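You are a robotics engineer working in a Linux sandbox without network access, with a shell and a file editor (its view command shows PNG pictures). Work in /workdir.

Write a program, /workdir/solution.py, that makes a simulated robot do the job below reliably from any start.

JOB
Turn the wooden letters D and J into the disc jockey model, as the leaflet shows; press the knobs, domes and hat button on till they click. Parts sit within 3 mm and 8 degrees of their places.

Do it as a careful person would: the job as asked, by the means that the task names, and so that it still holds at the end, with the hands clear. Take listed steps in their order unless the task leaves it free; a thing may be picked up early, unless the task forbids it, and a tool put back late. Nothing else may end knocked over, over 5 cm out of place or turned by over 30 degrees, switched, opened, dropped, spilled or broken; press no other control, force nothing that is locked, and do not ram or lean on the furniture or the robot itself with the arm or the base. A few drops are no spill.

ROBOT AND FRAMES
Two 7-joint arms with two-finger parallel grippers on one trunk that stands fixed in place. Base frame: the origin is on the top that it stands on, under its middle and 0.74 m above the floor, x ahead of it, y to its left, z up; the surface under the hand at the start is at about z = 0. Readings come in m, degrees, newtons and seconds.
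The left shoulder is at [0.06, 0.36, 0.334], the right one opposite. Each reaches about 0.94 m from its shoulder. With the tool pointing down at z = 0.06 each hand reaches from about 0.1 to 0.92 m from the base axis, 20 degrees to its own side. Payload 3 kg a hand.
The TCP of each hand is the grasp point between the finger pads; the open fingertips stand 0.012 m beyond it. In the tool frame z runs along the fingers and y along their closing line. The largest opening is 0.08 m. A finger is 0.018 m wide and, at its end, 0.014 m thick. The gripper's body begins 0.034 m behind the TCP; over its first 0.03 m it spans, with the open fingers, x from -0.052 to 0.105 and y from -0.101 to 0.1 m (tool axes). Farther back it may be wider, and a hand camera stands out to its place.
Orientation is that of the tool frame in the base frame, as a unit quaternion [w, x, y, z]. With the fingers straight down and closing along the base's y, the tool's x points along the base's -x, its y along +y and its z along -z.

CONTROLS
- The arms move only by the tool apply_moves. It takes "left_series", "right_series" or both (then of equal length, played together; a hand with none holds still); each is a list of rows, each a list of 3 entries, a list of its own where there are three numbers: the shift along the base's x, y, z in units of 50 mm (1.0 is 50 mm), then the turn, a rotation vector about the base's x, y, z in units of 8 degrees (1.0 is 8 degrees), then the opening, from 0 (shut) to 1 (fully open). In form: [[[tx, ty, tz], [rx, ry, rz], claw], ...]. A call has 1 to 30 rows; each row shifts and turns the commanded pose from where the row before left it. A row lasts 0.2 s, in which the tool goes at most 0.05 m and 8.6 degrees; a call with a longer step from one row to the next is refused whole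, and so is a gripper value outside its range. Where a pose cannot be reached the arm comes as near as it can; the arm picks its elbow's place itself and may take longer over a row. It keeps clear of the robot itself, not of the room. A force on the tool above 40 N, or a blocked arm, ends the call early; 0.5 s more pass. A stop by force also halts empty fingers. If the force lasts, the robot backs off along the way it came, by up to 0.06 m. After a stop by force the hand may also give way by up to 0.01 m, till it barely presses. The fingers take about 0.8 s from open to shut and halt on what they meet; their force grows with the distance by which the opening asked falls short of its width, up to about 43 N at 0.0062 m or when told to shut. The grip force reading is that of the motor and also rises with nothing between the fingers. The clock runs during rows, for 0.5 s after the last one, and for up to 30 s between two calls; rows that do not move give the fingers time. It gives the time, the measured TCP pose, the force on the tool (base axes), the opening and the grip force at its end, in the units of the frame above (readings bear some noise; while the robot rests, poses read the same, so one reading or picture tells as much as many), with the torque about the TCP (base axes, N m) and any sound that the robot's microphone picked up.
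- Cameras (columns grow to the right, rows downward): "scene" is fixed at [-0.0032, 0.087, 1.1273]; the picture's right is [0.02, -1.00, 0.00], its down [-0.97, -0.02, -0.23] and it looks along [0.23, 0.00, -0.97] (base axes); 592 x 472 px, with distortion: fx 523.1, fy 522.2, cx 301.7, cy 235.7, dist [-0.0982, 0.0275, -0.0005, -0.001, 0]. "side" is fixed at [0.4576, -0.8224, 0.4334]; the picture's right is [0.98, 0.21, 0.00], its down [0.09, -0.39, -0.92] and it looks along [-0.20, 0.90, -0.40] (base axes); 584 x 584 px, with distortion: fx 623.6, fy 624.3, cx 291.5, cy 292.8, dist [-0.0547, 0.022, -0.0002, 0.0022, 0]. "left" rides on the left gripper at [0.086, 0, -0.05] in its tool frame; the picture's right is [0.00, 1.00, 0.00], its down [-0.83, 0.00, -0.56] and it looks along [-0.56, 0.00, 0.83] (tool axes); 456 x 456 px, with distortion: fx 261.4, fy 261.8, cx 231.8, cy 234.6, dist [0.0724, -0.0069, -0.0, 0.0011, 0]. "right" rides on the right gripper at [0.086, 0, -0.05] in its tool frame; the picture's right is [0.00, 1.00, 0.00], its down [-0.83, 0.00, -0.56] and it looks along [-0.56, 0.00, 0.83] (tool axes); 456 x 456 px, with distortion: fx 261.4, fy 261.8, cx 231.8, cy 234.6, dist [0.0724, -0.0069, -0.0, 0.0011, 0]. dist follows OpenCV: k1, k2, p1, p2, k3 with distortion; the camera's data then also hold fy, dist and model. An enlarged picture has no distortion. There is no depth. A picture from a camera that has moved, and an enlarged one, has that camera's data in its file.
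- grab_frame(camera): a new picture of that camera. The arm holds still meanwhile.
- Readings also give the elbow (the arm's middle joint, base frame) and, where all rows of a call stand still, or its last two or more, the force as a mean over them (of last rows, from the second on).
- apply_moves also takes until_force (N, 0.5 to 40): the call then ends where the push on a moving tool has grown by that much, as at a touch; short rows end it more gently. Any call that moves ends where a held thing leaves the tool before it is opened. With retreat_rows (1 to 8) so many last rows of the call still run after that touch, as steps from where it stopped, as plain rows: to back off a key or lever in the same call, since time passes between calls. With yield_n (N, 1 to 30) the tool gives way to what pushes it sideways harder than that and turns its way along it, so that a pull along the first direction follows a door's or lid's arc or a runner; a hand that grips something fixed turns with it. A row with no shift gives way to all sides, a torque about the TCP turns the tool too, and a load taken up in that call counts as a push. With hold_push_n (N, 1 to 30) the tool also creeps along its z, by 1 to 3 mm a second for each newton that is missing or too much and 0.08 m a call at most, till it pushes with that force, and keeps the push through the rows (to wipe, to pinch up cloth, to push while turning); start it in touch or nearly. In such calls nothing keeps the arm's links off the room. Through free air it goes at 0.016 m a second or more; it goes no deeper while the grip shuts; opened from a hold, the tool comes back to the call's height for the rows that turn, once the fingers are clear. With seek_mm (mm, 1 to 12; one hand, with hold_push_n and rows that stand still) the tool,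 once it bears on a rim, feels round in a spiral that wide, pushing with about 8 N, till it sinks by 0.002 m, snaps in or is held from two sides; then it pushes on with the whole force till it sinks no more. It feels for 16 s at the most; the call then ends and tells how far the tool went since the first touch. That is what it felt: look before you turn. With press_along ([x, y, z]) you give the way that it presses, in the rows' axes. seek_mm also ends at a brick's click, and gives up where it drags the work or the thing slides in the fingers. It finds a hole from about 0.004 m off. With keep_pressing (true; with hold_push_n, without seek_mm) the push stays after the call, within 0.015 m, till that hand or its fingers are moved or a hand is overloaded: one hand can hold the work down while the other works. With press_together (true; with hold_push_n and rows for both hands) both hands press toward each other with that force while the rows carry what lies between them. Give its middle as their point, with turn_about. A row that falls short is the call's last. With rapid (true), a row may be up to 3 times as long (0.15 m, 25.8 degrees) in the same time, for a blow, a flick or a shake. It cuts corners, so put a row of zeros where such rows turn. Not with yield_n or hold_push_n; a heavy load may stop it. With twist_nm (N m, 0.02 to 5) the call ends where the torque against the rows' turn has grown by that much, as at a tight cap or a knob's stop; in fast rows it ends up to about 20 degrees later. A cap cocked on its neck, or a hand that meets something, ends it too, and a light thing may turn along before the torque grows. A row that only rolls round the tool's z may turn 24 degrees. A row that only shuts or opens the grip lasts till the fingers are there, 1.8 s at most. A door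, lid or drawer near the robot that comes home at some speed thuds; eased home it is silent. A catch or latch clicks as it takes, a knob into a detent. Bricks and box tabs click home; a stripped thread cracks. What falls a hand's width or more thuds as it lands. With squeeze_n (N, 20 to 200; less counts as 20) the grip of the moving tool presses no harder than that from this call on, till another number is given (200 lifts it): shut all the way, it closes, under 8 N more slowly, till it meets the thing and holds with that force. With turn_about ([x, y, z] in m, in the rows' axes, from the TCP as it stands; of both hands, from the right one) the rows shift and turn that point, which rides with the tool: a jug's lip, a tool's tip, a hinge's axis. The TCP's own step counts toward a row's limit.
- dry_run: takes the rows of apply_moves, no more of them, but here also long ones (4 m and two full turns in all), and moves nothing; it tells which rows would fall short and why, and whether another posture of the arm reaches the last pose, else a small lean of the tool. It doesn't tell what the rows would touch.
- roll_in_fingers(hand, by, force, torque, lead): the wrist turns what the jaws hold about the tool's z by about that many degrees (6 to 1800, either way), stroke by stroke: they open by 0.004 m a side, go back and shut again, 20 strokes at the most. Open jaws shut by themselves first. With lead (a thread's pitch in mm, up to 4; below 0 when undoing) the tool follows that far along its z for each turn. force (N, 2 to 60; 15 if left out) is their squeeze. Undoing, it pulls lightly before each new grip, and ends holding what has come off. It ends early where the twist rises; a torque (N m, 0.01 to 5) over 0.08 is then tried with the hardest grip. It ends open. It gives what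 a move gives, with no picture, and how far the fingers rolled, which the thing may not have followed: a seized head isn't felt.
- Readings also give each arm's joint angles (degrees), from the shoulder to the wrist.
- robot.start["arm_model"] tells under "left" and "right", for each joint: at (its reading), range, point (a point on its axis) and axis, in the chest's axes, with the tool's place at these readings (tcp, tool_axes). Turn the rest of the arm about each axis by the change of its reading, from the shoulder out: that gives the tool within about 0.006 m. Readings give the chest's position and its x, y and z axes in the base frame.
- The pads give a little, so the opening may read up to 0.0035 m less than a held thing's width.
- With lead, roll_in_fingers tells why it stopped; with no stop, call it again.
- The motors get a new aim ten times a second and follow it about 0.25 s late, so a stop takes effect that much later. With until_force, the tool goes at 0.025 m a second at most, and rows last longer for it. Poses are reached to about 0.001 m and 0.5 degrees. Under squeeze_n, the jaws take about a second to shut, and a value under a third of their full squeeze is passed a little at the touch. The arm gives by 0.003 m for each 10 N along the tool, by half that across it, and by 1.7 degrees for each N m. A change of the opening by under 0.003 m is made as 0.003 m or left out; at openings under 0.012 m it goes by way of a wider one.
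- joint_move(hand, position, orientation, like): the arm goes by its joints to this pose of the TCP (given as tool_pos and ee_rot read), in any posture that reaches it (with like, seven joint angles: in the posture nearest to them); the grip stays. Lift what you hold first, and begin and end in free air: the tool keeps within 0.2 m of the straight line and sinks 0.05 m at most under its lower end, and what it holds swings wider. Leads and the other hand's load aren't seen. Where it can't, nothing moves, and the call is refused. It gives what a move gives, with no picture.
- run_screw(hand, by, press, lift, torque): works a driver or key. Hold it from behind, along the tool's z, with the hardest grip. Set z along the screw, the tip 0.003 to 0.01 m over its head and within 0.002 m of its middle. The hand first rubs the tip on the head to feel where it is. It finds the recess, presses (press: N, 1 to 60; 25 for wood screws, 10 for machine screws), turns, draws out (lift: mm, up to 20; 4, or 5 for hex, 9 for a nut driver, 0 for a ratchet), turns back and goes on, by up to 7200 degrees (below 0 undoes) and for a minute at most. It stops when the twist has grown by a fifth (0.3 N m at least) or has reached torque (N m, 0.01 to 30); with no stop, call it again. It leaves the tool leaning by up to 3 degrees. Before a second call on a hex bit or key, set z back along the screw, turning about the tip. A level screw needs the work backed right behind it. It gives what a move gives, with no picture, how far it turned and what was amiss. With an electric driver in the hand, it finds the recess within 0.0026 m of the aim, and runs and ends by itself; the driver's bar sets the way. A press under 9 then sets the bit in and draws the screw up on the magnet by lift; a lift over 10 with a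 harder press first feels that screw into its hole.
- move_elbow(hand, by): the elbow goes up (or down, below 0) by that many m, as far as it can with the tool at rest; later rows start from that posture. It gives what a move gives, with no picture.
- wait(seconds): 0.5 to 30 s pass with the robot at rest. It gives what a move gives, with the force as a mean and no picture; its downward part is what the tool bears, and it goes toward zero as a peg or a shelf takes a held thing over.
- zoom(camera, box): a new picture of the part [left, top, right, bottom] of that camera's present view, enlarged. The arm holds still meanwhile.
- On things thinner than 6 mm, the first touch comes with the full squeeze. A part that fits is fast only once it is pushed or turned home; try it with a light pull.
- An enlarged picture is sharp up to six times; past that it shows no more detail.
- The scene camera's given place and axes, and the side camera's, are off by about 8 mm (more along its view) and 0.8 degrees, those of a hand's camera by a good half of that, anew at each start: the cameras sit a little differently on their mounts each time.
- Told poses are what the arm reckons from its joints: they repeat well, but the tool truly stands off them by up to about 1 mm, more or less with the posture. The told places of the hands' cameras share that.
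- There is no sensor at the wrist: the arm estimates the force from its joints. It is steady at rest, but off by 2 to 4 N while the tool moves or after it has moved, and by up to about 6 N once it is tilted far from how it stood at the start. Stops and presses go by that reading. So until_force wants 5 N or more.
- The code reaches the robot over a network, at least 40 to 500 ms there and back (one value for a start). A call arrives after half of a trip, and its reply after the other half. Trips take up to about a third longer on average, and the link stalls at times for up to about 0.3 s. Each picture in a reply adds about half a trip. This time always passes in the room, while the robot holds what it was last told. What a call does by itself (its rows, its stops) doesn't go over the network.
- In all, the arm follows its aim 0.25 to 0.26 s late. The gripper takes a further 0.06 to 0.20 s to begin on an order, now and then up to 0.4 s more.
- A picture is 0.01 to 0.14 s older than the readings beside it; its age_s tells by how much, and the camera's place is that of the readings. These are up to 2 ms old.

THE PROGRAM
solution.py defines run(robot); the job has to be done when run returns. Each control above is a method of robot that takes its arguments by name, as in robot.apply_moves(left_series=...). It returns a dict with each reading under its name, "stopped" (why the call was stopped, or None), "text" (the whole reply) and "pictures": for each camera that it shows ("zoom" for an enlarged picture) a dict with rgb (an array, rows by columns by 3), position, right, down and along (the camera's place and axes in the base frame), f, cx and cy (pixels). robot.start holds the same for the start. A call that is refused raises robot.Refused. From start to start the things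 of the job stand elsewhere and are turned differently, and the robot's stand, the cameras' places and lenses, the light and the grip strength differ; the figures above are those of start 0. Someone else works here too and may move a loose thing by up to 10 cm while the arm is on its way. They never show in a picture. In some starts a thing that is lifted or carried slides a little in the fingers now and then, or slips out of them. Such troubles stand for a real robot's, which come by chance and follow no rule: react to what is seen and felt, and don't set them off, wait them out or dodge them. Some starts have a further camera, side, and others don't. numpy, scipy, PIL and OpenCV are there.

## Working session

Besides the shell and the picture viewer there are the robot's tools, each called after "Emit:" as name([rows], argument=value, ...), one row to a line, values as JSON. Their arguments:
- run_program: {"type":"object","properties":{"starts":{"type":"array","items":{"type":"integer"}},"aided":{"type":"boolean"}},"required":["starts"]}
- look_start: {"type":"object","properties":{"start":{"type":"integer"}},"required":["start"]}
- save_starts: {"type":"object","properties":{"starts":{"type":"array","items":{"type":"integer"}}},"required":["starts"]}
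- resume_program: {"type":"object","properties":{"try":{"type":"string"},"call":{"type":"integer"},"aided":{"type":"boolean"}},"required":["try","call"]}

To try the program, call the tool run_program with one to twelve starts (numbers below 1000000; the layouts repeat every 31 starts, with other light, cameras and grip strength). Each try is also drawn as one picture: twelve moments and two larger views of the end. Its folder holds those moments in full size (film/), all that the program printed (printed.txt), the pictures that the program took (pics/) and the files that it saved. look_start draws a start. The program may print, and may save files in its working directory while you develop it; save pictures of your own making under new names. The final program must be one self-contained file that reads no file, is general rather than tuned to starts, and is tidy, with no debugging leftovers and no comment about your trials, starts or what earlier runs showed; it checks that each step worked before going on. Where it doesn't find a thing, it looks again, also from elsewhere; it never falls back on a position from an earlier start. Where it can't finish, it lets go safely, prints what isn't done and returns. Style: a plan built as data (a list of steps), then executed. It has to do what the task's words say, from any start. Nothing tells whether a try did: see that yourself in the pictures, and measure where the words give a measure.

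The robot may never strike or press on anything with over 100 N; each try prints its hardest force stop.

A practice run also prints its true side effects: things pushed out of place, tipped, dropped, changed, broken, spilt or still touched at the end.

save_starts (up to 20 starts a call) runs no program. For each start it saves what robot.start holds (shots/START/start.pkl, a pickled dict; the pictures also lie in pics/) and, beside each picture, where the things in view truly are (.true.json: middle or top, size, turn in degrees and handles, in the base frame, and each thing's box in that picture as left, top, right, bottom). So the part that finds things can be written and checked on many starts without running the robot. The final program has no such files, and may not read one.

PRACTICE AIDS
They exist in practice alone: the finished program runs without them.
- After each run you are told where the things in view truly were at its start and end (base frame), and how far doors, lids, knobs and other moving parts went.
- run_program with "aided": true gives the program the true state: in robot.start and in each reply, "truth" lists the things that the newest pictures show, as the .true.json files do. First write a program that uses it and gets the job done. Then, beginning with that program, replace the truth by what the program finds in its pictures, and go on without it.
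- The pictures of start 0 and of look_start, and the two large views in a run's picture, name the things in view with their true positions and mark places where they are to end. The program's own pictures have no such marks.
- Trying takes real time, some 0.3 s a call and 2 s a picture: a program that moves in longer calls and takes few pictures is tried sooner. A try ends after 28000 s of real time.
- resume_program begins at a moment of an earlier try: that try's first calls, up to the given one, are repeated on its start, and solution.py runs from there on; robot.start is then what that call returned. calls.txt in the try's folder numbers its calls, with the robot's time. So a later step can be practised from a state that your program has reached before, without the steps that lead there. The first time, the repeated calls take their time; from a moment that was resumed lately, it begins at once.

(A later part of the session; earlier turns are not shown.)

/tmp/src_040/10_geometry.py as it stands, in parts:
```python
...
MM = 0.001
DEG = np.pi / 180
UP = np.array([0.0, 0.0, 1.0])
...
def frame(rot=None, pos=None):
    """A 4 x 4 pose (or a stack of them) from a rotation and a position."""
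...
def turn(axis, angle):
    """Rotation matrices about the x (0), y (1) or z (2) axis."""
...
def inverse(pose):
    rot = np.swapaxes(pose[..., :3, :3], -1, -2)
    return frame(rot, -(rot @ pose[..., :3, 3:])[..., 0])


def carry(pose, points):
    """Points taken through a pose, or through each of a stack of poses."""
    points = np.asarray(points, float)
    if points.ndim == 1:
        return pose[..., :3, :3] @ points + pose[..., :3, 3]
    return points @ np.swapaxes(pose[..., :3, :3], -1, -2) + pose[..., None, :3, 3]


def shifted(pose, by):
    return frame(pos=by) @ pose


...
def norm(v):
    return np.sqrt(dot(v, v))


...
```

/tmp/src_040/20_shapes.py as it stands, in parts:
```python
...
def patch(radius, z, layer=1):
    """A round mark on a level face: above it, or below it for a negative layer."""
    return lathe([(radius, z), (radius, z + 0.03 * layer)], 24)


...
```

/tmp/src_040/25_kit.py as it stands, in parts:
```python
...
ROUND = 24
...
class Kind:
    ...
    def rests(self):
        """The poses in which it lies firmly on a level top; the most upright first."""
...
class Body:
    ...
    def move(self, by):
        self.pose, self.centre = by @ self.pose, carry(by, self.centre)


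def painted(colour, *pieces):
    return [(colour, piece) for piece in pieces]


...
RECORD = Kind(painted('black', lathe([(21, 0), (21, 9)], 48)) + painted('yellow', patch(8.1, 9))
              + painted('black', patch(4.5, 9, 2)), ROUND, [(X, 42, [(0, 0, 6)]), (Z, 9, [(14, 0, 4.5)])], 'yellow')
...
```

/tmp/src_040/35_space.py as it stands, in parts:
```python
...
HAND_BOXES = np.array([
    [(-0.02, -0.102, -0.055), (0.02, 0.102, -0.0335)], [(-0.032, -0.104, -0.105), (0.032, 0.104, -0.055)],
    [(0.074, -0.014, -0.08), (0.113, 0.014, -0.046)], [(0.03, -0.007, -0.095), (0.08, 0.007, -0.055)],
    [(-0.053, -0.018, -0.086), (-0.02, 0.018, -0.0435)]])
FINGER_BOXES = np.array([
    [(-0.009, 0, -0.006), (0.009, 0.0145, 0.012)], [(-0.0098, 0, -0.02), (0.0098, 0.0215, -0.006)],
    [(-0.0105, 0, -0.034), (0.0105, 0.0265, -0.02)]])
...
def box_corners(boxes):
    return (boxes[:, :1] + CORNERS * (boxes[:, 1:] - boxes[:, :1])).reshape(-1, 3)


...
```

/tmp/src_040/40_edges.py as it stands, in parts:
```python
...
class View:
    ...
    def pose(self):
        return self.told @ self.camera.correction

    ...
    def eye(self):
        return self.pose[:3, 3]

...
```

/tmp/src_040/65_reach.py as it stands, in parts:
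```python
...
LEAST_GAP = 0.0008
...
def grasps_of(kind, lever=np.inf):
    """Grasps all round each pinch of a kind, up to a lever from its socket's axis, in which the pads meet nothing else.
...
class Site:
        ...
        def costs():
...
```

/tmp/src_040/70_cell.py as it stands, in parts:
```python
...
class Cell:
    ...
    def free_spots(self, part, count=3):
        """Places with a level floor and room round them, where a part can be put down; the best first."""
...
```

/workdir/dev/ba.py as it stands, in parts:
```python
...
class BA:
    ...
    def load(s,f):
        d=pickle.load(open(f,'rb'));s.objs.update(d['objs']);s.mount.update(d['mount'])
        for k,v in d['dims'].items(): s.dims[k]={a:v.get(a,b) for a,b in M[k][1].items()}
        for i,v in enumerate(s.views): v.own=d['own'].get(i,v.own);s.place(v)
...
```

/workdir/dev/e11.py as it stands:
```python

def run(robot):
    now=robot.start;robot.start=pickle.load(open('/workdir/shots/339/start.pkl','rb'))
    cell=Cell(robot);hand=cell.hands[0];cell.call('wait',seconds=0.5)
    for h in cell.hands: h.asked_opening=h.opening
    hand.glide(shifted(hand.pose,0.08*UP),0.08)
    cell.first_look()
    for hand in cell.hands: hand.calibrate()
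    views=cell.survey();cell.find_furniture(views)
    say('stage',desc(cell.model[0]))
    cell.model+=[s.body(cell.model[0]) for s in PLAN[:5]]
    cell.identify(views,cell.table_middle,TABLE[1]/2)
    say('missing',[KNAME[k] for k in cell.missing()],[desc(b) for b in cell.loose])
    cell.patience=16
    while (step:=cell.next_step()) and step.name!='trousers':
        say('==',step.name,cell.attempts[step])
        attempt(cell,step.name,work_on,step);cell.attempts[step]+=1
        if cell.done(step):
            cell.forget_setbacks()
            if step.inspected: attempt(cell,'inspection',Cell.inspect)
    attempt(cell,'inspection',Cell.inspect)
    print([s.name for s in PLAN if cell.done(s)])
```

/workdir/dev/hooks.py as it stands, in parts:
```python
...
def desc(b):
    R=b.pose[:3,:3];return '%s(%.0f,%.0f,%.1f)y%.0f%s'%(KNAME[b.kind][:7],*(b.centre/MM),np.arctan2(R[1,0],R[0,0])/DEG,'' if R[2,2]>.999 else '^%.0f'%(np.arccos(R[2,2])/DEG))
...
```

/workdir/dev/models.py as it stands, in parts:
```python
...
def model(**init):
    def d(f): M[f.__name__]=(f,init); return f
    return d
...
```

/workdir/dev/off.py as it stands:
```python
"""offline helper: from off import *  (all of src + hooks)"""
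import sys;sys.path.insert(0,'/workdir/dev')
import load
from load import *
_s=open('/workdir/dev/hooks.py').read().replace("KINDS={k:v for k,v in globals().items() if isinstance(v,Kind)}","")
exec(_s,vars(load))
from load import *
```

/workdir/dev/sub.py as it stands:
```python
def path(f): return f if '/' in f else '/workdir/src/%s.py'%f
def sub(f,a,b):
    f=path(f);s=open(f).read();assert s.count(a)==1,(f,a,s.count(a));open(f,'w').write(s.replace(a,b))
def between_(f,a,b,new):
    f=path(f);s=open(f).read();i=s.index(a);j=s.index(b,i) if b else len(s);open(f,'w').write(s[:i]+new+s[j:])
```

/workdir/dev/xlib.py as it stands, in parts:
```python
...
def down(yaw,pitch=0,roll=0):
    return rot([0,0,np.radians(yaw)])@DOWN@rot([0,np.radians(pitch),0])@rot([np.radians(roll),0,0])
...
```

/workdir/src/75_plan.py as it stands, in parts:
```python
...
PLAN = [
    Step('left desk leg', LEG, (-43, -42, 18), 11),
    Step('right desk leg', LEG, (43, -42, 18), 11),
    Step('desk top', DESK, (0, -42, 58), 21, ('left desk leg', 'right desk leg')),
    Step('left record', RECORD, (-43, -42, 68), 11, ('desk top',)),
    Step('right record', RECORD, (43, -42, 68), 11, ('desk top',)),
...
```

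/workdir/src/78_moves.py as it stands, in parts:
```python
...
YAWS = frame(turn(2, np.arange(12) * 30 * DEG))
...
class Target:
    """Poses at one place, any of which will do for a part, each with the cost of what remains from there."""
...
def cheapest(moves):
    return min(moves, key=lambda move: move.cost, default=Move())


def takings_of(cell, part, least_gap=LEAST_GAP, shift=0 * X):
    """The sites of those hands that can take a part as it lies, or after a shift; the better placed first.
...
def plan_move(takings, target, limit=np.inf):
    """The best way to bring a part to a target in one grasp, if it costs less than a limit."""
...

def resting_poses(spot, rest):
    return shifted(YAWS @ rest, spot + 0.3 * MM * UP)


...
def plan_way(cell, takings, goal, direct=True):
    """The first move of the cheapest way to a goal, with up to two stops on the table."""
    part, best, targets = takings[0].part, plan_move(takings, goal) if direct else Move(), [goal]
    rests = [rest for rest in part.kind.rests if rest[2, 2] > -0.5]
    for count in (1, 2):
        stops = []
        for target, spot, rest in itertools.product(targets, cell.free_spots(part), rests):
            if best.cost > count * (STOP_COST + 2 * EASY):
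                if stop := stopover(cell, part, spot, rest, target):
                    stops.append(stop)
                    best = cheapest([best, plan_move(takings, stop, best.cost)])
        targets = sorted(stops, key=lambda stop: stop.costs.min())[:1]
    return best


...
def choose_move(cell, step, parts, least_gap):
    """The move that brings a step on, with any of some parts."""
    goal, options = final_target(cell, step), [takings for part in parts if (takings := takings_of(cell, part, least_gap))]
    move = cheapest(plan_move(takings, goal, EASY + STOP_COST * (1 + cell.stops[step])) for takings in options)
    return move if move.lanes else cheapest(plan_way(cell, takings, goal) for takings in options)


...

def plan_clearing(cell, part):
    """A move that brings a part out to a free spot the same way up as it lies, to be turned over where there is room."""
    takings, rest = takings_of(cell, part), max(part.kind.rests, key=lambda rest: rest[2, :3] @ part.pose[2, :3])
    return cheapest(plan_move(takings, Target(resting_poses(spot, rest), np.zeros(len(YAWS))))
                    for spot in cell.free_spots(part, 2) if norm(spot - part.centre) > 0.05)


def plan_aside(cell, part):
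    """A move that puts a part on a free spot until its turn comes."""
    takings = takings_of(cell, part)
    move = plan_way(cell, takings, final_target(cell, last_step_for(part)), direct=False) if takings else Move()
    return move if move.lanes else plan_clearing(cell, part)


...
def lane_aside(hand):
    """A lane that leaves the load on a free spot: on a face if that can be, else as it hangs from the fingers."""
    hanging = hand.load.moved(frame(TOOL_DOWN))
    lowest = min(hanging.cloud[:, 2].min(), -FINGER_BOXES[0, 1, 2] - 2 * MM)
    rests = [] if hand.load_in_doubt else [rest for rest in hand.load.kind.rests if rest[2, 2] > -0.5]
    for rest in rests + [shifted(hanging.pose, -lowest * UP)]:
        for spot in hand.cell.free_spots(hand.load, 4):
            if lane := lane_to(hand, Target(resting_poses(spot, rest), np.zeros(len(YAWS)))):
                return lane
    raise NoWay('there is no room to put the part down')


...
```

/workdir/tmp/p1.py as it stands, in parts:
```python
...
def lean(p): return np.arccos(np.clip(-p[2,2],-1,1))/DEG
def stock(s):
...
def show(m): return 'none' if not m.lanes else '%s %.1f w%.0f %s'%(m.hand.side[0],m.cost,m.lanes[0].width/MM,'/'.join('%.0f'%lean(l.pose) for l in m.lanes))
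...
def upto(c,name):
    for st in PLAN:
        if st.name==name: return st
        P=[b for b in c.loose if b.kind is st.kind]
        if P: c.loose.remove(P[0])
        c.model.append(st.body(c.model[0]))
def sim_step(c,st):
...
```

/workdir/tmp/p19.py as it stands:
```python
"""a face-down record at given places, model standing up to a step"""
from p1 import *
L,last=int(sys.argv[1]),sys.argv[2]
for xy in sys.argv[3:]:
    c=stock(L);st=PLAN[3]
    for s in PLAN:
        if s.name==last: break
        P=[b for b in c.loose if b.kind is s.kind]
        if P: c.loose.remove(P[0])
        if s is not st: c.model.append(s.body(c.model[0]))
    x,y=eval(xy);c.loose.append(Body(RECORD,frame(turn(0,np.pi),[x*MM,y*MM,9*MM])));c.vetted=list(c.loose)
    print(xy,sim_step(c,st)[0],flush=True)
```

```bash
cd /workdir/tmp; sed -n 1,40p ../src/25_kit.py; sed -n 145,202p ../src/25_kit.py; cat > p21.py <<'E'
"""for each kind and rest: can it be taken in the open, at what leans?"""
from p1 import *
c=stock(29);c.loose=[];c.furniture=c.furniture[:1];c.model[0].move(frame(pos=[0,-.3,0]))
for kind in dict.fromkeys(s.kind for s in PLAN):
    out=[]
    for rest in kind.rests:
        b=Body(kind,shifted(rest,[.38,.33,0]));c.loose=[b]
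        T=takings_of(c,b);txt='NONE'
        if T:
            t=T[0];ok=np.isfinite(t.costs);L=np.arccos(np.clip(-t.grasps.poses[:,:3,2]@np.array([p.pose for p in t.parts])[:,2,:3].T,-1,1))[ok]/DEG
            txt='n%d lean<=%.0f'%(ok.sum(),L.max())
        out.append('up%s %s'%(rest[2,:3].round(2),txt))
    print(KNAME[kind],' | '.join(out),flush=True)
E
time python p21.py
```

```text
# ----------------------------------------------------------------------------
# The kit. A part's frame lies in the mouth of its socket, with z up and -y to the front.
# ----------------------------------------------------------------------------

ROUND = 24
X, Y, Z = np.eye(3)
STAGE_TOP = 18


@dataclass(eq=False)
class Kind:
    """A sort of thing: its look, how many turns about z leave it the same, and where fingers can pinch it."""
    pieces: list
    turns: int = 1
    pinches: list = ()  # (closing axis, width, places), in millimetres; a makeshift one ends with its extra cost
    label: str = None   # the colour of a small mark that gives it away

    @cached_property
    def shape(self):
        return Shape(self.pieces)

    @cached_property
    def volume(self):
        return sum(ConvexHull(points * MM).volume for colour, points in self.pieces if colour == self.pieces[0][0])

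    @property
    def colour(self):
        return COLOUR_INDEX[self.pieces[0][0]]

    @property
    def symmetries(self):
        return frame(turn(2, np.arange(self.turns) * 2 * np.pi / self.turns))

    @cached_property
    def middle(self):
        """The centre of its weight."""
        grid = self.shape.low + np.ptp(self.shape.corners, axis=0) * (np.argwhere(np.ones((15, 15, 15))) + 0.5) / 15
        return grid[self.shape.depth(grid) < 0].mean(0)


REACHING_PATH = [(-3.4, -11.2, 6), (-14, -26, 6), (-15.2, -48, 6)]
RAISED_PATH = [(10.9, 0, 7), (22.8, 0, 9.7), (24.9, 0, 12.4), (24, 0, 38)]

STAGE_PEGS = Kind(painted('wood', *both_sides(peg(3, STAGE_TOP, 11, 1), (43, -42, 0)),
                          *(tenon(18, 8, STAGE_TOP, 10.2, 1.1) + (x, y, 0) for x, y in ((-96, 30), (0, 24), (96, 30)))))
STAGE = Kind(painted('wood', slab(248.8, 158.8, (0, STAGE_TOP))) + STAGE_PEGS.pieces)
LEG = Kind(painted('white', lathe([(12, 0), (12, 40)])) + painted('wood', peg(3, 40, 21, 1.2)) + round_socket(3),
           ROUND, [(X, 24, [(0, 0, z) for z in (30, 20, 10)])])
DESK = Kind(painted('yellow', slab(136, 54, (0, 10))) + painted('wood', tenon(8, 18, 10, 7, 1.2))
            + painted('hole', *both_sides(patch(3.25, 10), 43 * X), *both_sides(patch(4.2, 0, -1), 43 * X)),
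            2, [(Y, 54, [(x, 0, 6) for x in (0, 20, 45)]), (Z, 10, [(58, 0, 5), (20, 18, 5), (20, -18, 5)]),
                (X, 8, [(0, 0, 14.9)], 1.5), (Y, 18, [(0, 0, 14.9)], 2)])
RECORD = Kind(painted('black', lathe([(21, 0), (21, 9)], 48)) + painted('yellow', patch(8.1, 9))
              + painted('black', patch(4.5, 9, 2)), ROUND, [(X, 42, [(0, 0, 6)]), (Z, 9, [(14, 0, 4.5)])], 'yellow')
MIXER = Kind(painted('purple', slab(28, 48, (0, 14)))
             + painted('wood', *(peg(2.5, 14, 7, 1) + y * Y for y in (-13, 13))) + slot(8, 18),
             2, [(Y, 48, [(0, 0, 7)]), (X, 28, [(0, 0, 7), (0, 14, 7)])])
KNOB = Kind(painted('orange', lathe([(7, 0), (7, 13.5), (5.5, 15)])) + round_socket(2.5),
            ROUND, [(X, 14, [(0, 0, 9), (0, 0, 5)])])
TROUSERS = Kind(painted('blue', slab(38, 24, (0, 46))) + painted('wood', tenon(18, 8, 46, 10, 1.2)) + slot(18, 8)
                + painted('white', *(shoe for y in (-12, 12) for shoe in both_sides(upright(np.vstack(
                    [patch(3, 0) + (x, 4, 0) for x in (4.5, 15)]), y)))),
                2, [(X, 38, [(0, 0, z) for z in (36, 23, 10)]),
                    (Y, 24, [(x, 0, z) for x in (0, 10) for z in (36, 23, 10)]), (Z, 56, [(0, 0, 28)])])
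SHIRT = Kind(painted('green', prism([(19, 0), (36, 17), (36, 24), (-36, 24), (-36, 17), (-19, 0)], 24),
                     slab(35, 24, (24, 39)))
             + painted('wood', tenon(14, 8, 39, 9, 1.1), *both_sides(tenon(7, 7, 24, 10, 1.1), 27 * X)) + slot(18, 8),
             2, [(Y, 24, [(0, 0, 30), (0, 0, 19), (0, 0, 8), (22, 0, 16)]), (X, 72, [(0, 0, 20.5)]),
                 (Z, 48, [(0, 0, 24)])])
REACHING_ARM = Kind(toy_arm(REACHING_PATH), 1, [(X, 16, [(0, 1, 7)]), (Z, 13, [(0, 1, 6.5)])]
                    + round_rod(*REACHING_PATH[:2], [0.45], (0, 15, -15))
                    + round_rod(*REACHING_PATH[1:], [0.45], (0, 15, -15, 30, -30, 68, -72, 90))
                    + [(turn(2, yaw * DEG) @ turn(1, roll * DEG) @ X, 12, REACHING_PATH[2:])
                       for yaw in (0, 25, -25) for roll in (0, 15, -15)])
RAISED_ARM = Kind(toy_arm(RAISED_PATH), 1, [(Y, 18, [(0, 0, 7), (3, 0, 7)]), (Z, 13, [(-2, 0, 6.5)]), (X, 38, [(11, 0, 10)])]
                  + round_rod(*RAISED_PATH[2:], (0.5, 0.63), (0, 79, 101, 90, 60, 120, 30, 150)))
HEAD = Kind(painted('orange', *letter_j()) + painted('wood', tenon(14, 8, 54, 7, 1.2)) + slot(14, 8), 1,
            [(Y, 20, [(0, 0, 49), (16, 0, 47), (17, 0, 30), (0, 0, 7), (-16, 0, 17)]), (X, 46, [(0, 0, 20)]),
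             (X, 12, [(17, 0, 33)]), (Z, 61, [(0, 0, 30.5)])])
HAT = Kind(painted('red', *letter_d()) + painted('wood', tenon(7, 7, 34, 9, 1), peg(2.5, 43, 7, 1)) + slot(14, 8), 2,
           [(Y, 20, [(0, 0, 29), (18, 0, 16), (0, 0, 5)]), (X, 52, [(0, 0, 5)])])
HEADPHONES = Kind(painted('teal', slab(18, 16, (0, 8.7)), *headband()) + painted('hole', slab(7.6, 7.6, (-0.03, 8.73))),
                  2, [(Y, 16, [(0, 0, 4.5)]), (X, 68, [(0, 0, -28)]), (Y, 12, [(22, 0, -3.5), (31, 0, -26)]),
                      (X, 5.5, [(31.2, 0, -27)]),
                      (unit(X + Z), 6, [(22, 0, -3.5)]), (X, 12, [(34.5, 0, -50)]), (Y, 26, [(34, 0, -50)])])
BUTTON = Kind(painted('white', lathe([(7.5, 0), (7.5, 11.5), (6, 13)])) + round_socket(2.5),
              ROUND, [(X, 15, [(0, 0, 7)]), (X, 15, [(0, 0, 3.5)])])
SPEAKER = Kind(painted('black', slab(44, 40, (0, 62))) + painted('wood', peg(3, 62, 8, 1.2)) + slot(18, 8)
               + cone(16.1, 21, 2.3, 4.9) + cone(7.8, 47, 1.1, 2.4),
               1, [(axis, width, [(0, 0, z) for z in (50, 31, 12)]) for axis, width in ((X, 44), (Y, 40))])
DOME = Kind(painted('pink', lathe([(12, 0), (12, 13.4), (10.8, 18.5), (9, 21.2), (6.1, 24)]))
            + round_socket(3), ROUND, [(X, 24, [(0, 0, 8)])])
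CAPS = (KNOB, BUTTON, DOME)

FINGER = Kind(painted('black', block((-8.8, 8.8), (0, 9.5), (-5.8, 9.5)))
              + painted('white', block((-8.8, 8.8), (9.5, 14.4), (-5.8, 9.5)), np.vstack(
                  [block((-8.4, 8.4), (8.2, 15.8), (-5.8,)), block((-12.2, 12.2), (20.5, 28.5), (-30,))])))
LEG up[0. 0. 1.] n8200 lean<=60 | up[-0. -1.  0.] n948 lean<=45
DESK up[0. 0. 1.] n246 lean<=45 | up[-0.  1.  0.] n591 lean<=60 | up[-0. -1.  0.] n591 lean<=60 | up[-0. -0. -1.] n670 lean<=45
RECORD up[0. 0. 1.] n860 lean<=45 | up[-0. -1.  0.] n4764 lean<=75 | up[-0. -0. -1.] NONE
MIXER up[0. 0. 1.] n306 lean<=45 | up[-1.  0.  0.] n308 lean<=45 | up[1. 0. 0.] n308 lean<=45 | up[-0.  1.  0.] n730 lean<=75 | up[-0. -1.  0.] n730 lean<=75 | up[-0.49  0.   -0.87] n278 lean<=46 | up[ 0.49  0.   -0.87] n278 lean<=44
KNOB up[0. 0. 1.] n2528 lean<=45 | up[-0. -1.  0.] n208 lean<=45 | up[-0. -0. -1.] n3394 lean<=45
TROUSERS up[0. 0. 1.] n2460 lean<=75 | up[-1.  0.  0.] n2260 lean<=60 | up[1. 0. 0.] n2260 lean<=60 | up[ 0.  1. -0.] n1080 lean<=45 | up[ 0. -1. -0.] n1080 lean<=45
SHIRT up[0. 0. 1.] n1493 lean<=60 | up[0. 1. 0.] n534 lean<=45 | up[-0. -1.  0.] n534 lean<=45
REACHING_ARM up[-0.  0.  1.] n119 lean<=45 | up[-0.92  0.4   0.  ] n228 lean<=53 | up[ 0.95 -0.31 -0.  ] n171 lean<=48 | up[ 0.    0.03 -1.  ] n120 lean<=47
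RAISED_ARM up[-0.28  0.    0.96] n2514 lean<=61 | up[-0.19 -0.98  0.  ] n129 lean<=45 | up[-0.19  0.98  0.  ] n135 lean<=49 | up[ 0.72  0.   -0.69] n616 lean<=46
HEAD up[0. 0. 1.] n825 lean<=75 | up[0. 1. 0.] n234 lean<=45 | up[ 0. -1.  0.] n234 lean<=45 | up[-1.  0.  0.] n813 lean<=75 | up[ 0.95  0.   -0.32] n782 lean<=72 | up[-0.38  0.   -0.93] n760 lean<=83
HAT up[0. 0. 1.] n679 lean<=60 | up[-0.  1.  0.] n212 lean<=45 | up[-0. -1.  0.] n212 lean<=45 | up[-0.8  0.  -0.6] n784 lean<=68 | up[ 0.8  0.  -0.6] n782 lean<=68
HEADPHONES up[ 0.    1.   -0.08] n384 lean<=55 | up[ 0.   -1.   -0.08] n384 lean<=55 | up[-0.95  0.   -0.31] n763 lean<=93 | up[ 0.95  0.   -0.31] n710 lean<=93 | up[-0. -0. -1.] n1122 lean<=90
BUTTON up[0. 0. 1.] n1236 lean<=45 | up[-0. -1.  0.] n224 lean<=45 | up[-0. -0. -1.] n3154 lean<=45
SPEAKER up[0. 0. 1.] n823 lean<=90 | up[0. 1. 0.] n542 lean<=60 | up[ 0. -1.  0.] n542 lean<=60 | up[1. 0. 0.] n480 lean<=60 | up[-1.  0.  0.] n480 lean<=60 | up[-0.    0.4  -0.92] n932 lean<=84 | up[-0.   -0.4  -0.92] n932 lean<=84 | up[-0.37  0.   -0.93] n908 lean<=83 | up[ 0.37  0.   -0.93] n900 lean<=83
DOME up[0. 0. 1.] n1760 lean<=45 | up[-0. -1.  0.] n316 lean<=45 | up[-0. -0. -1.] n4386 lean<=45
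real	0m31.217s
user	0m33.171s
sys	0m0.140s
```

```bash
cd /workdir; cat > /tmp/ed.py <<'E'
from sub import *
sub('25_kit',"""              + painted('black', patch(4.5, 9, 2)), ROUND, [(X, 42, [(0, 0, 6)]), (Z, 9, [(14, 0, 4.5)])], 'yellow')""",
"""              + painted('black', patch(4.5, 9, 2)),
              ROUND, [(X, 42, [(0, 0, 6), (0, 0, 3)]), (Z, 9, [(14, 0, 4.5)])], 'yellow')""")
E
PYTHONPATH=dev python /tmp/ed.py; cd tmp; cat > p22.py <<'E'
"""for each step and each rest of its part, in the open: the whole way to the seat"""
from p1 import *
L=int(sys.argv[1]);rng=np.random.default_rng(L)
for i in map(int,sys.argv[2:]):
    st=PLAN[i]
    for rest in st.kind.rests:
        if rest[2,2]>.9: continue
        c=stock(L);upto(c,st.name);c.loose=[b for b in c.loose if b.kind is not st.kind];c.rescues=9
        b=Body(st.kind,np.eye(4));spot=list(c.free_spots(b,3))[-1]
        c.loose.append(Body(st.kind,shifted(frame(turn(2,rng.uniform(0,6.28)))@rest,spot)))
        print(st.name,rest[2,:3].round(2),sim_step(c,st)[0],flush=True)
E
(python p22.py 29 3 1 2 5 7 8 9 10 > a1.txt 2>&1 &); (python p22.py 29 11 12 13 14 15 17 19 > a2.txt 2>&1 &); sleep 420; cat a1.txt a2.txt | cut -c1-230
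```

```text
left record [-0. -1.  0.]  | (380,-120,27.0)y18^90 l 4.0 w42 15/75 16s
raised arm [-0.19 -0.98  0.  ]  | (378,-133,14.3)y7^90 l 6.7 w13 4/4 | (384,-134,14.3)y-41^90 r 3.7 w10 45/45 49s
raised arm [-0.19  0.98  0.  ]  | (379,-133,14.3)y-167^90 l 6.3 w13 26/26 | (384,414,14.3)y41^90 l 2.9 w10 45/45 43s
```

```bash
cd /workdir/tmp; ps aux --sort=-%cpu | head -6 | cut -c1-160; sleep 120; cat a1.txt a2.txt | cut -c1-230
```

```text
USER       PID %CPU %MEM    VSZ   RSS TTY      STAT START   TIME COMMAND
root         1  0.4  0.3  69300 16320 ?        S<Ll  2026  11:00 /process_api --firecracker-init --addr 0.0.0.0:2024 --max-ws-buffer-size 32768 --block-local-co
root     29562  0.4  0.0      0     0 ?        I    08:58   0:59 [kdamond.0]
left record [-0. -1.  0.]  | (380,-120,27.0)y18^90 l 4.0 w42 15/75 16s
left record [-0. -0. -1.]  | (380,-120,10.5)y108^180 r 2.4 w42 15/15 | (260,300,10.5)y106^180 l 3.0 w42 30/30 | (300,400,10.5)y76^180 l 2.9 w42 30/30 | (260,300,10.5)y76^180 l 13.0 w42 30/60 | (300,400,27.0)y180^90 r 3.3 w42 30/60
right desk leg [-0. -1.  0.]  | (581,-389,12.0)y-173^90 r 2.6 w24 45/45 3s
raised arm [-0.19 -0.98  0.  ]  | (378,-133,14.3)y7^90 l 6.7 w13 4/4 | (384,-134,14.3)y-41^90 r 3.7 w10 45/45 49s
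raised arm [-0.19  0.98  0.  ]  | (379,-133,14.3)y-167^90 l 6.3 w13 26/26 | (384,414,14.3)y41^90 l 2.9 w10 45/45 43s
```

```bash
cd /workdir; cat tmp/a1.txt tmp/a2.txt | cut -c1-260 | tail -n +3; pkill -f p22.py; cat > /tmp/ed.py <<'E'
from sub import *
sub('25_kit',"""ROUND, [(X, 42, [(0, 0, 6), (0, 0, 3)]), (Z, 9, [(14, 0, 4.5)])], 'yellow')""",
"""ROUND, [(X, 42, [(0, 0, 6), (0, 0, 3)]), (Z, 9, [(14, 0, 4.5)]), (X, 42, [(0, 0, 0)], 1)], 'yellow')""")
E
PYTHONPATH=dev python /tmp/ed.py; cd tmp; cat > p22.py <<'E'
"""for each step and each rest of its part, in the open: the first move of the way to the seat"""
from p1 import *
L=int(sys.argv[1]);rng=np.random.default_rng(L)
for a in sys.argv[2:]:
    st=PLAN[int(a.split(':')[0])]
    for k,rest in enumerate(st.kind.rests):
        if rest[2,2]>.9 or ':' in a and k!=int(a.split(':')[1]): continue
        c=stock(L);upto(c,st.name);c.loose=[b for b in c.loose if b.kind is not st.kind];c.rescues=9
        b=Body(st.kind,np.eye(4));spot=list(c.free_spots(b,3))[-1]
        b=Body(st.kind,shifted(frame(turn(2,rng.uniform(0,6.28)))@rest,spot));c.loose.append(b);t0=time.time()
        m=choose_move(c,st,[b],LEAST_GAP)
        print(st.name,k,rest[2,:3].round(2),desc(b),show(m),'' if not m.lanes or m.target.final else '-> '+desc(m.lanes[1].part),'%.0fs'%(time.time()-t0),flush=True)
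E
export OMP_NUM_THREADS=1 OPENBLAS_NUM_THREADS=1; (python p22.py 29 3:2 4:2 2 5 7 8 9 10 > a1.txt 2>&1 &); (python p22.py 29 11:3 12 13 14 15 17 19 > a2.txt 2>&1 &); sleep 400; cat a1.txt a2.txt | cut -c1-230
```

```text
right desk leg [-0. -1.  0.]  | (581,-389,12.0)y-173^90 r 2.6 w24 45/45 3s
raised arm [-0.19 -0.98  0.  ]  | (378,-133,14.3)y7^90 l 6.7 w13 4/4 | (384,-134,14.3)y-41^90 r 3.7 w10 45/45 49s
raised arm [-0.19  0.98  0.  ]  | (379,-133,14.3)y-167^90 l 6.3 w13 26/26 | (384,414,14.3)y41^90 l 2.9 w10 45/45 43s
left record 2 [-0. -0. -1.] RECORD(380,-120,10.5)y-56^180 l 13.2 w42 30/60 -> RECORD(300,400,27.3)y180^90 62s
right record 2 [-0. -0. -1.] RECORD(380,-120,10.5)y108^180 l 12.0 w42 30/60 -> RECORD(300,400,27.3)y180^90 69s
desk top 1 [-0.  1.  0.] DESK(580,-377,27.0)y-173^90 none  37s
desk top 2 [-0. -1.  0.] DESK(577,-380,27.0)y95^90 none  37s
desk top 3 [-0. -0. -1.] DESK(580,-380,8.5)y-27^180 none  39s
mixer 1 [-1.  0.  0.] MIXER(383,-140,20.0)y7^90 r 6.7 w48 15/15 -> MIXER(263,300,20.3)y0^90 79s
raised arm 3 [ 0.72  0.   -0.69] RAISED_(376,-141,13.6)y-162^134 none  84s
J head 1 [0. 1. 0.] HEAD(563,506,10.0)y-178^90 l 2.1 w46 45/45  3s
J head 2 [ 0. -1.  0.] HEAD(564,495,10.0)y-173^90 l 7.0 w46 15/15 -> HEAD(383,426,16.3)y-60^90 87s
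J head 3 [-1.  0.  0.] HEAD(559,506,23.0)y95^90 l 2.8 w20 45/45  1s
J head 4 [ 0.95  0.   -0.32] HEAD(557,497,20.7)y-134^108 l 3.5 w20 33/75  3s
J head 5 [-0.38  0.   -0.93] HEAD(565,501,30.5)y-173^158 l 6.7 w20 8/45 -> HEAD(377,415,34.6)y60^105 91s
D hat 1 [-0.  1.  0.] HAT(346,-212,16.0)y142^90 l 4.1 w52 0/90  5s
D hat 2 [-0. -1.  0.] HAT(333,-227,16.0)y137^90 l 4.4 w52 0/90  7s
D hat 3 [-0.8  0.  -0.6] HAT(348,-219,22.3)y-172^127 l 3.5 w20 37/90  2s
D hat 4 [ 0.8  0.  -0.6] HAT(339,-228,22.3)y-94^127 r 4.6 w20 67/60  57s
headphones 0 [ 0.    1.   -0.08] HEADPHO(576,-241,11.0)y-76^95 l 3.0 w68 35/60  4s
headphones 1 [ 0.   -1.   -0.08] HEADPHO(583,-243,11.0)y-138^95 r 3.9 w68 5/90  2s
```

```bash
cd /workdir; cat tmp/a1.txt | tail -n +7 | cut -c1-200; cat tmp/a2.txt | tail -n +13 | cut -c1-200; pkill -f p22.py; cat > /tmp/ed.py <<'E'
from sub import *
between_('78_moves','def plan_clearing(cell, part):','def plan_aside','''def plan_clearing(cell, part):
    """A move that brings a part that lies upside down out to a free spot, to be turned over where there is room."""
    rest = max(part.kind.rests, key=lambda rest: rest[2, :3] @ part.pose[2, :3])
    takings = takings_of(cell, part) if upside_down(rest) else []
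    return cheapest(plan_move(takings, Target(resting_poses(spot, rest), np.zeros(len(YAWS))))
                    for spot in cell.free_spots(part, 2) if norm(spot - part.centre) > 0.05)


''')
sub('78_moves','''def resting_poses(spot, rest):''','''def upside_down(pose):
    return pose[2, 2] < -0.5


def resting_poses(spot, rest):''')
sub('78_moves',"    rests = [rest for rest in part.kind.rests if rest[2, 2] > -0.5]","    rests = [rest for rest in part.kind.rests if not upside_down(rest)]")
sub('78_moves',"[rest for rest in hand.load.kind.rests if rest[2, 2] > -0.5]","[rest for rest in hand.load.kind.rests if not upside_down(rest)]")
E
PYTHONPATH=dev python /tmp/ed.py
cd tmp; export OMP_NUM_THREADS=1 OPENBLAS_NUM_THREADS=1; (timeout 500 python p19.py 29 trousers 481,172 200,180 > a1.txt 2>&1 &) ; timeout 500 python p19.py 29 mixer 444,124 400,600; cat a1.txt
```

```text
mixer 2 [1. 0. 0.] MIXER(383,-142,20.0)y142^90 r 7.2 w48 0/0 -> MIXER(263,300,20.3)y0^90 84s
headphones 2 [-0.95  0.   -0.31] HEADPHO(584,-240,34.5)y174^108 r 6.0 w12 3/3 -> HEADPHO(344,-218,40.8)y30^108 75s
headphones 3 [ 0.95  0.   -0.31] HEADPHO(577,-237,34.5)y130^108 l 4.2 w26 18/90  1s
444,124  | (444,124,4.5)y0^180 r 2.3 w42 0/0 | (260,300,10.5)y-104^180 l 13.5 w42 30/60 | (300,400,27.0)y180^90 r 3.3 w42 30/60 180s
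400,600  | (400,600,4.5)y0^180 l 4.4 w42 45/45 | (260,300,10.5)y46^180 l 13.5 w42 30/60 | (300,400,27.0)y180^90 r 3.3 w42 30/60 171s
481,172  | (481,172,4.5)y0^180 l 2.3 w42 0/0 | (380,420,10.5)y76^180 l 13.4 w42 30/60 | (280,360,27.0)y180^90 r 4.2 w42 30/60 167s
200,180  | (200,180,4.5)y0^180 l 2.5 w42 30/30 | (380,420,10.5)y76^180 l 13.4 w42 30/60 | (280,360,27.0)y180^90 r 4.2 w42 30/60 163s
```

```bash
cd /workdir/tmp; grep -n -A8 "^HAND_BOXES\|^FINGER_BOXES" ../src/*.py | cut -c1-170 | head -30; cat > p23.py <<'E'
from p1 import *
g=grasps_of(RECORD);down=RECORD.rests[2];rim=RECORD.rests[1]
def gaps(pose,w):
    f=np.vstack([carry(pose,box_corners(FINGER_BOXES[:1])*[1,s,1]+s*w/2*Y) for s in (1,-1)])[:,2].min()
    return f/MM,carry(pose,box_corners(HAND_BOXES))[:,2].min()/MM
for i in range(len(g.poses)):
    p=down@g.poses[i];lean_=lean(p)
    if g.widths[i]<.04 or lean_>46 or p[2,0]>-0.1: continue
    a=gaps(p,.05)
    if min(a)<-2: continue
    best=max(((gaps(shifted(rim@S@g.poses[i],.3*MM*UP),.05),lean(rim@S@g.poses[i])) for S in RECORD.symmetries if abs((rim@S@g.poses[i])[2,1])<.01),key=lambda x:x[0][1])
    if best[0][1]>-8 and abs(g.poses[i][0,1]-1)<.01: print('lean %.0f/%.0f'%(lean_,best[1]),'centre in tool',(carry(inverse(g.poses[i]),4.5*MM*Z)/MM).round(1),'take',np.round(a,1),'leave',np.round(best[0],1),'cost %.2f'%g.costs[i])
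E
python p23.py
```

```text
../src/35_space.py:10:HAND_BOXES = np.array([
../src/35_space.py-11-    [(-0.02, -0.102, -0.055), (0.02, 0.102, -0.0335)], [(-0.032, -0.104, -0.105), (0.032, 0.104, -0.055)],
../src/35_space.py-12-    [(0.074, -0.014, -0.08), (0.113, 0.014, -0.046)], [(0.03, -0.007, -0.095), (0.08, 0.007, -0.055)],
../src/35_space.py-13-    [(-0.053, -0.018, -0.086), (-0.02, 0.018, -0.0435)]])
../src/35_space.py:14:FINGER_BOXES = np.array([
../src/35_space.py-15-    [(-0.009, 0, -0.006), (0.009, 0.0145, 0.012)], [(-0.0098, 0, -0.02), (0.0098, 0.0215, -0.006)],
../src/35_space.py-16-    [(-0.0105, 0, -0.034), (0.0105, 0.0265, -0.02)]])
../src/35_space.py-17-CORNERS = np.array(list(itertools.product((0, 1), repeat=3)))
../src/35_space.py-18-
../src/35_space.py-19-
../src/35_space.py-20-def box_corners(boxes):
../src/35_space.py-21-    return (boxes[:, :1] + CORNERS * (boxes[:, 1:] - boxes[:, :1])).reshape(-1, 3)
../src/35_space.py-22-
lean 30/60 centre in tool [ 4.8  0.  10. ] take [ 0.7 -1.1] leave [ 8.4 -2. ] cost 0.49
lean 30/60 centre in tool [6.8 0.  8.8] take [ 0.7 -1.1] leave [ 6.1 -4.3] cost 0.66
lean 30/60 centre in tool [ 6.8  0.  10.3] take [2.  0.2] leave [ 6.8 -3.5] cost 0.76
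lean 30/60 centre in tool [ 2.3  0.  10.9] take [ 0.2 -1.5] leave [11.   0.7] cost 1.28
lean 30/60 centre in tool [ 2.3  0.  12.6] take [ 1.7 -0.1] leave [11.9  1.5] cost 1.38
lean 30/60 centre in tool [6.3 0.  8.9] take [ 0.5 -1.3] leave [ 6.5 -3.8] cost 1.37
lean 30/60 centre in tool [ 6.3  0.  10.9] take [2.2 0.5] leave [ 7.5 -2.8] cost 1.47
lean 30/60 centre in tool [ 6.3  0.  12.6] take [3.7 1.9] leave [ 8.4 -2. ] cost 1.57
lean 30/60 centre in tool [ 8.3  0.  11.4] take [3.7 1.9] leave [ 6.1 -4.3] cost 1.74
lean 30/60 centre in tool [ 8.3  0.  12.9] take [5.  3.2] leave [ 6.8 -3.5] cost 1.84
```

```bash
cd /workdir; ls; diff -rq src /tmp/src_040
```

```text
__pycache__
dev
pics
runs
shots
solution.py
src
start0
tmp
Files src/15_colours.py and /tmp/src_040/15_colours.py differ
Files src/25_kit.py and /tmp/src_040/25_kit.py differ
Files src/57_hull.py and /tmp/src_040/57_hull.py differ
Files src/75_plan.py and /tmp/src_040/75_plan.py differ
Files src/78_moves.py and /tmp/src_040/78_moves.py differ
Files src/90_run.py and /tmp/src_040/90_run.py differ
```

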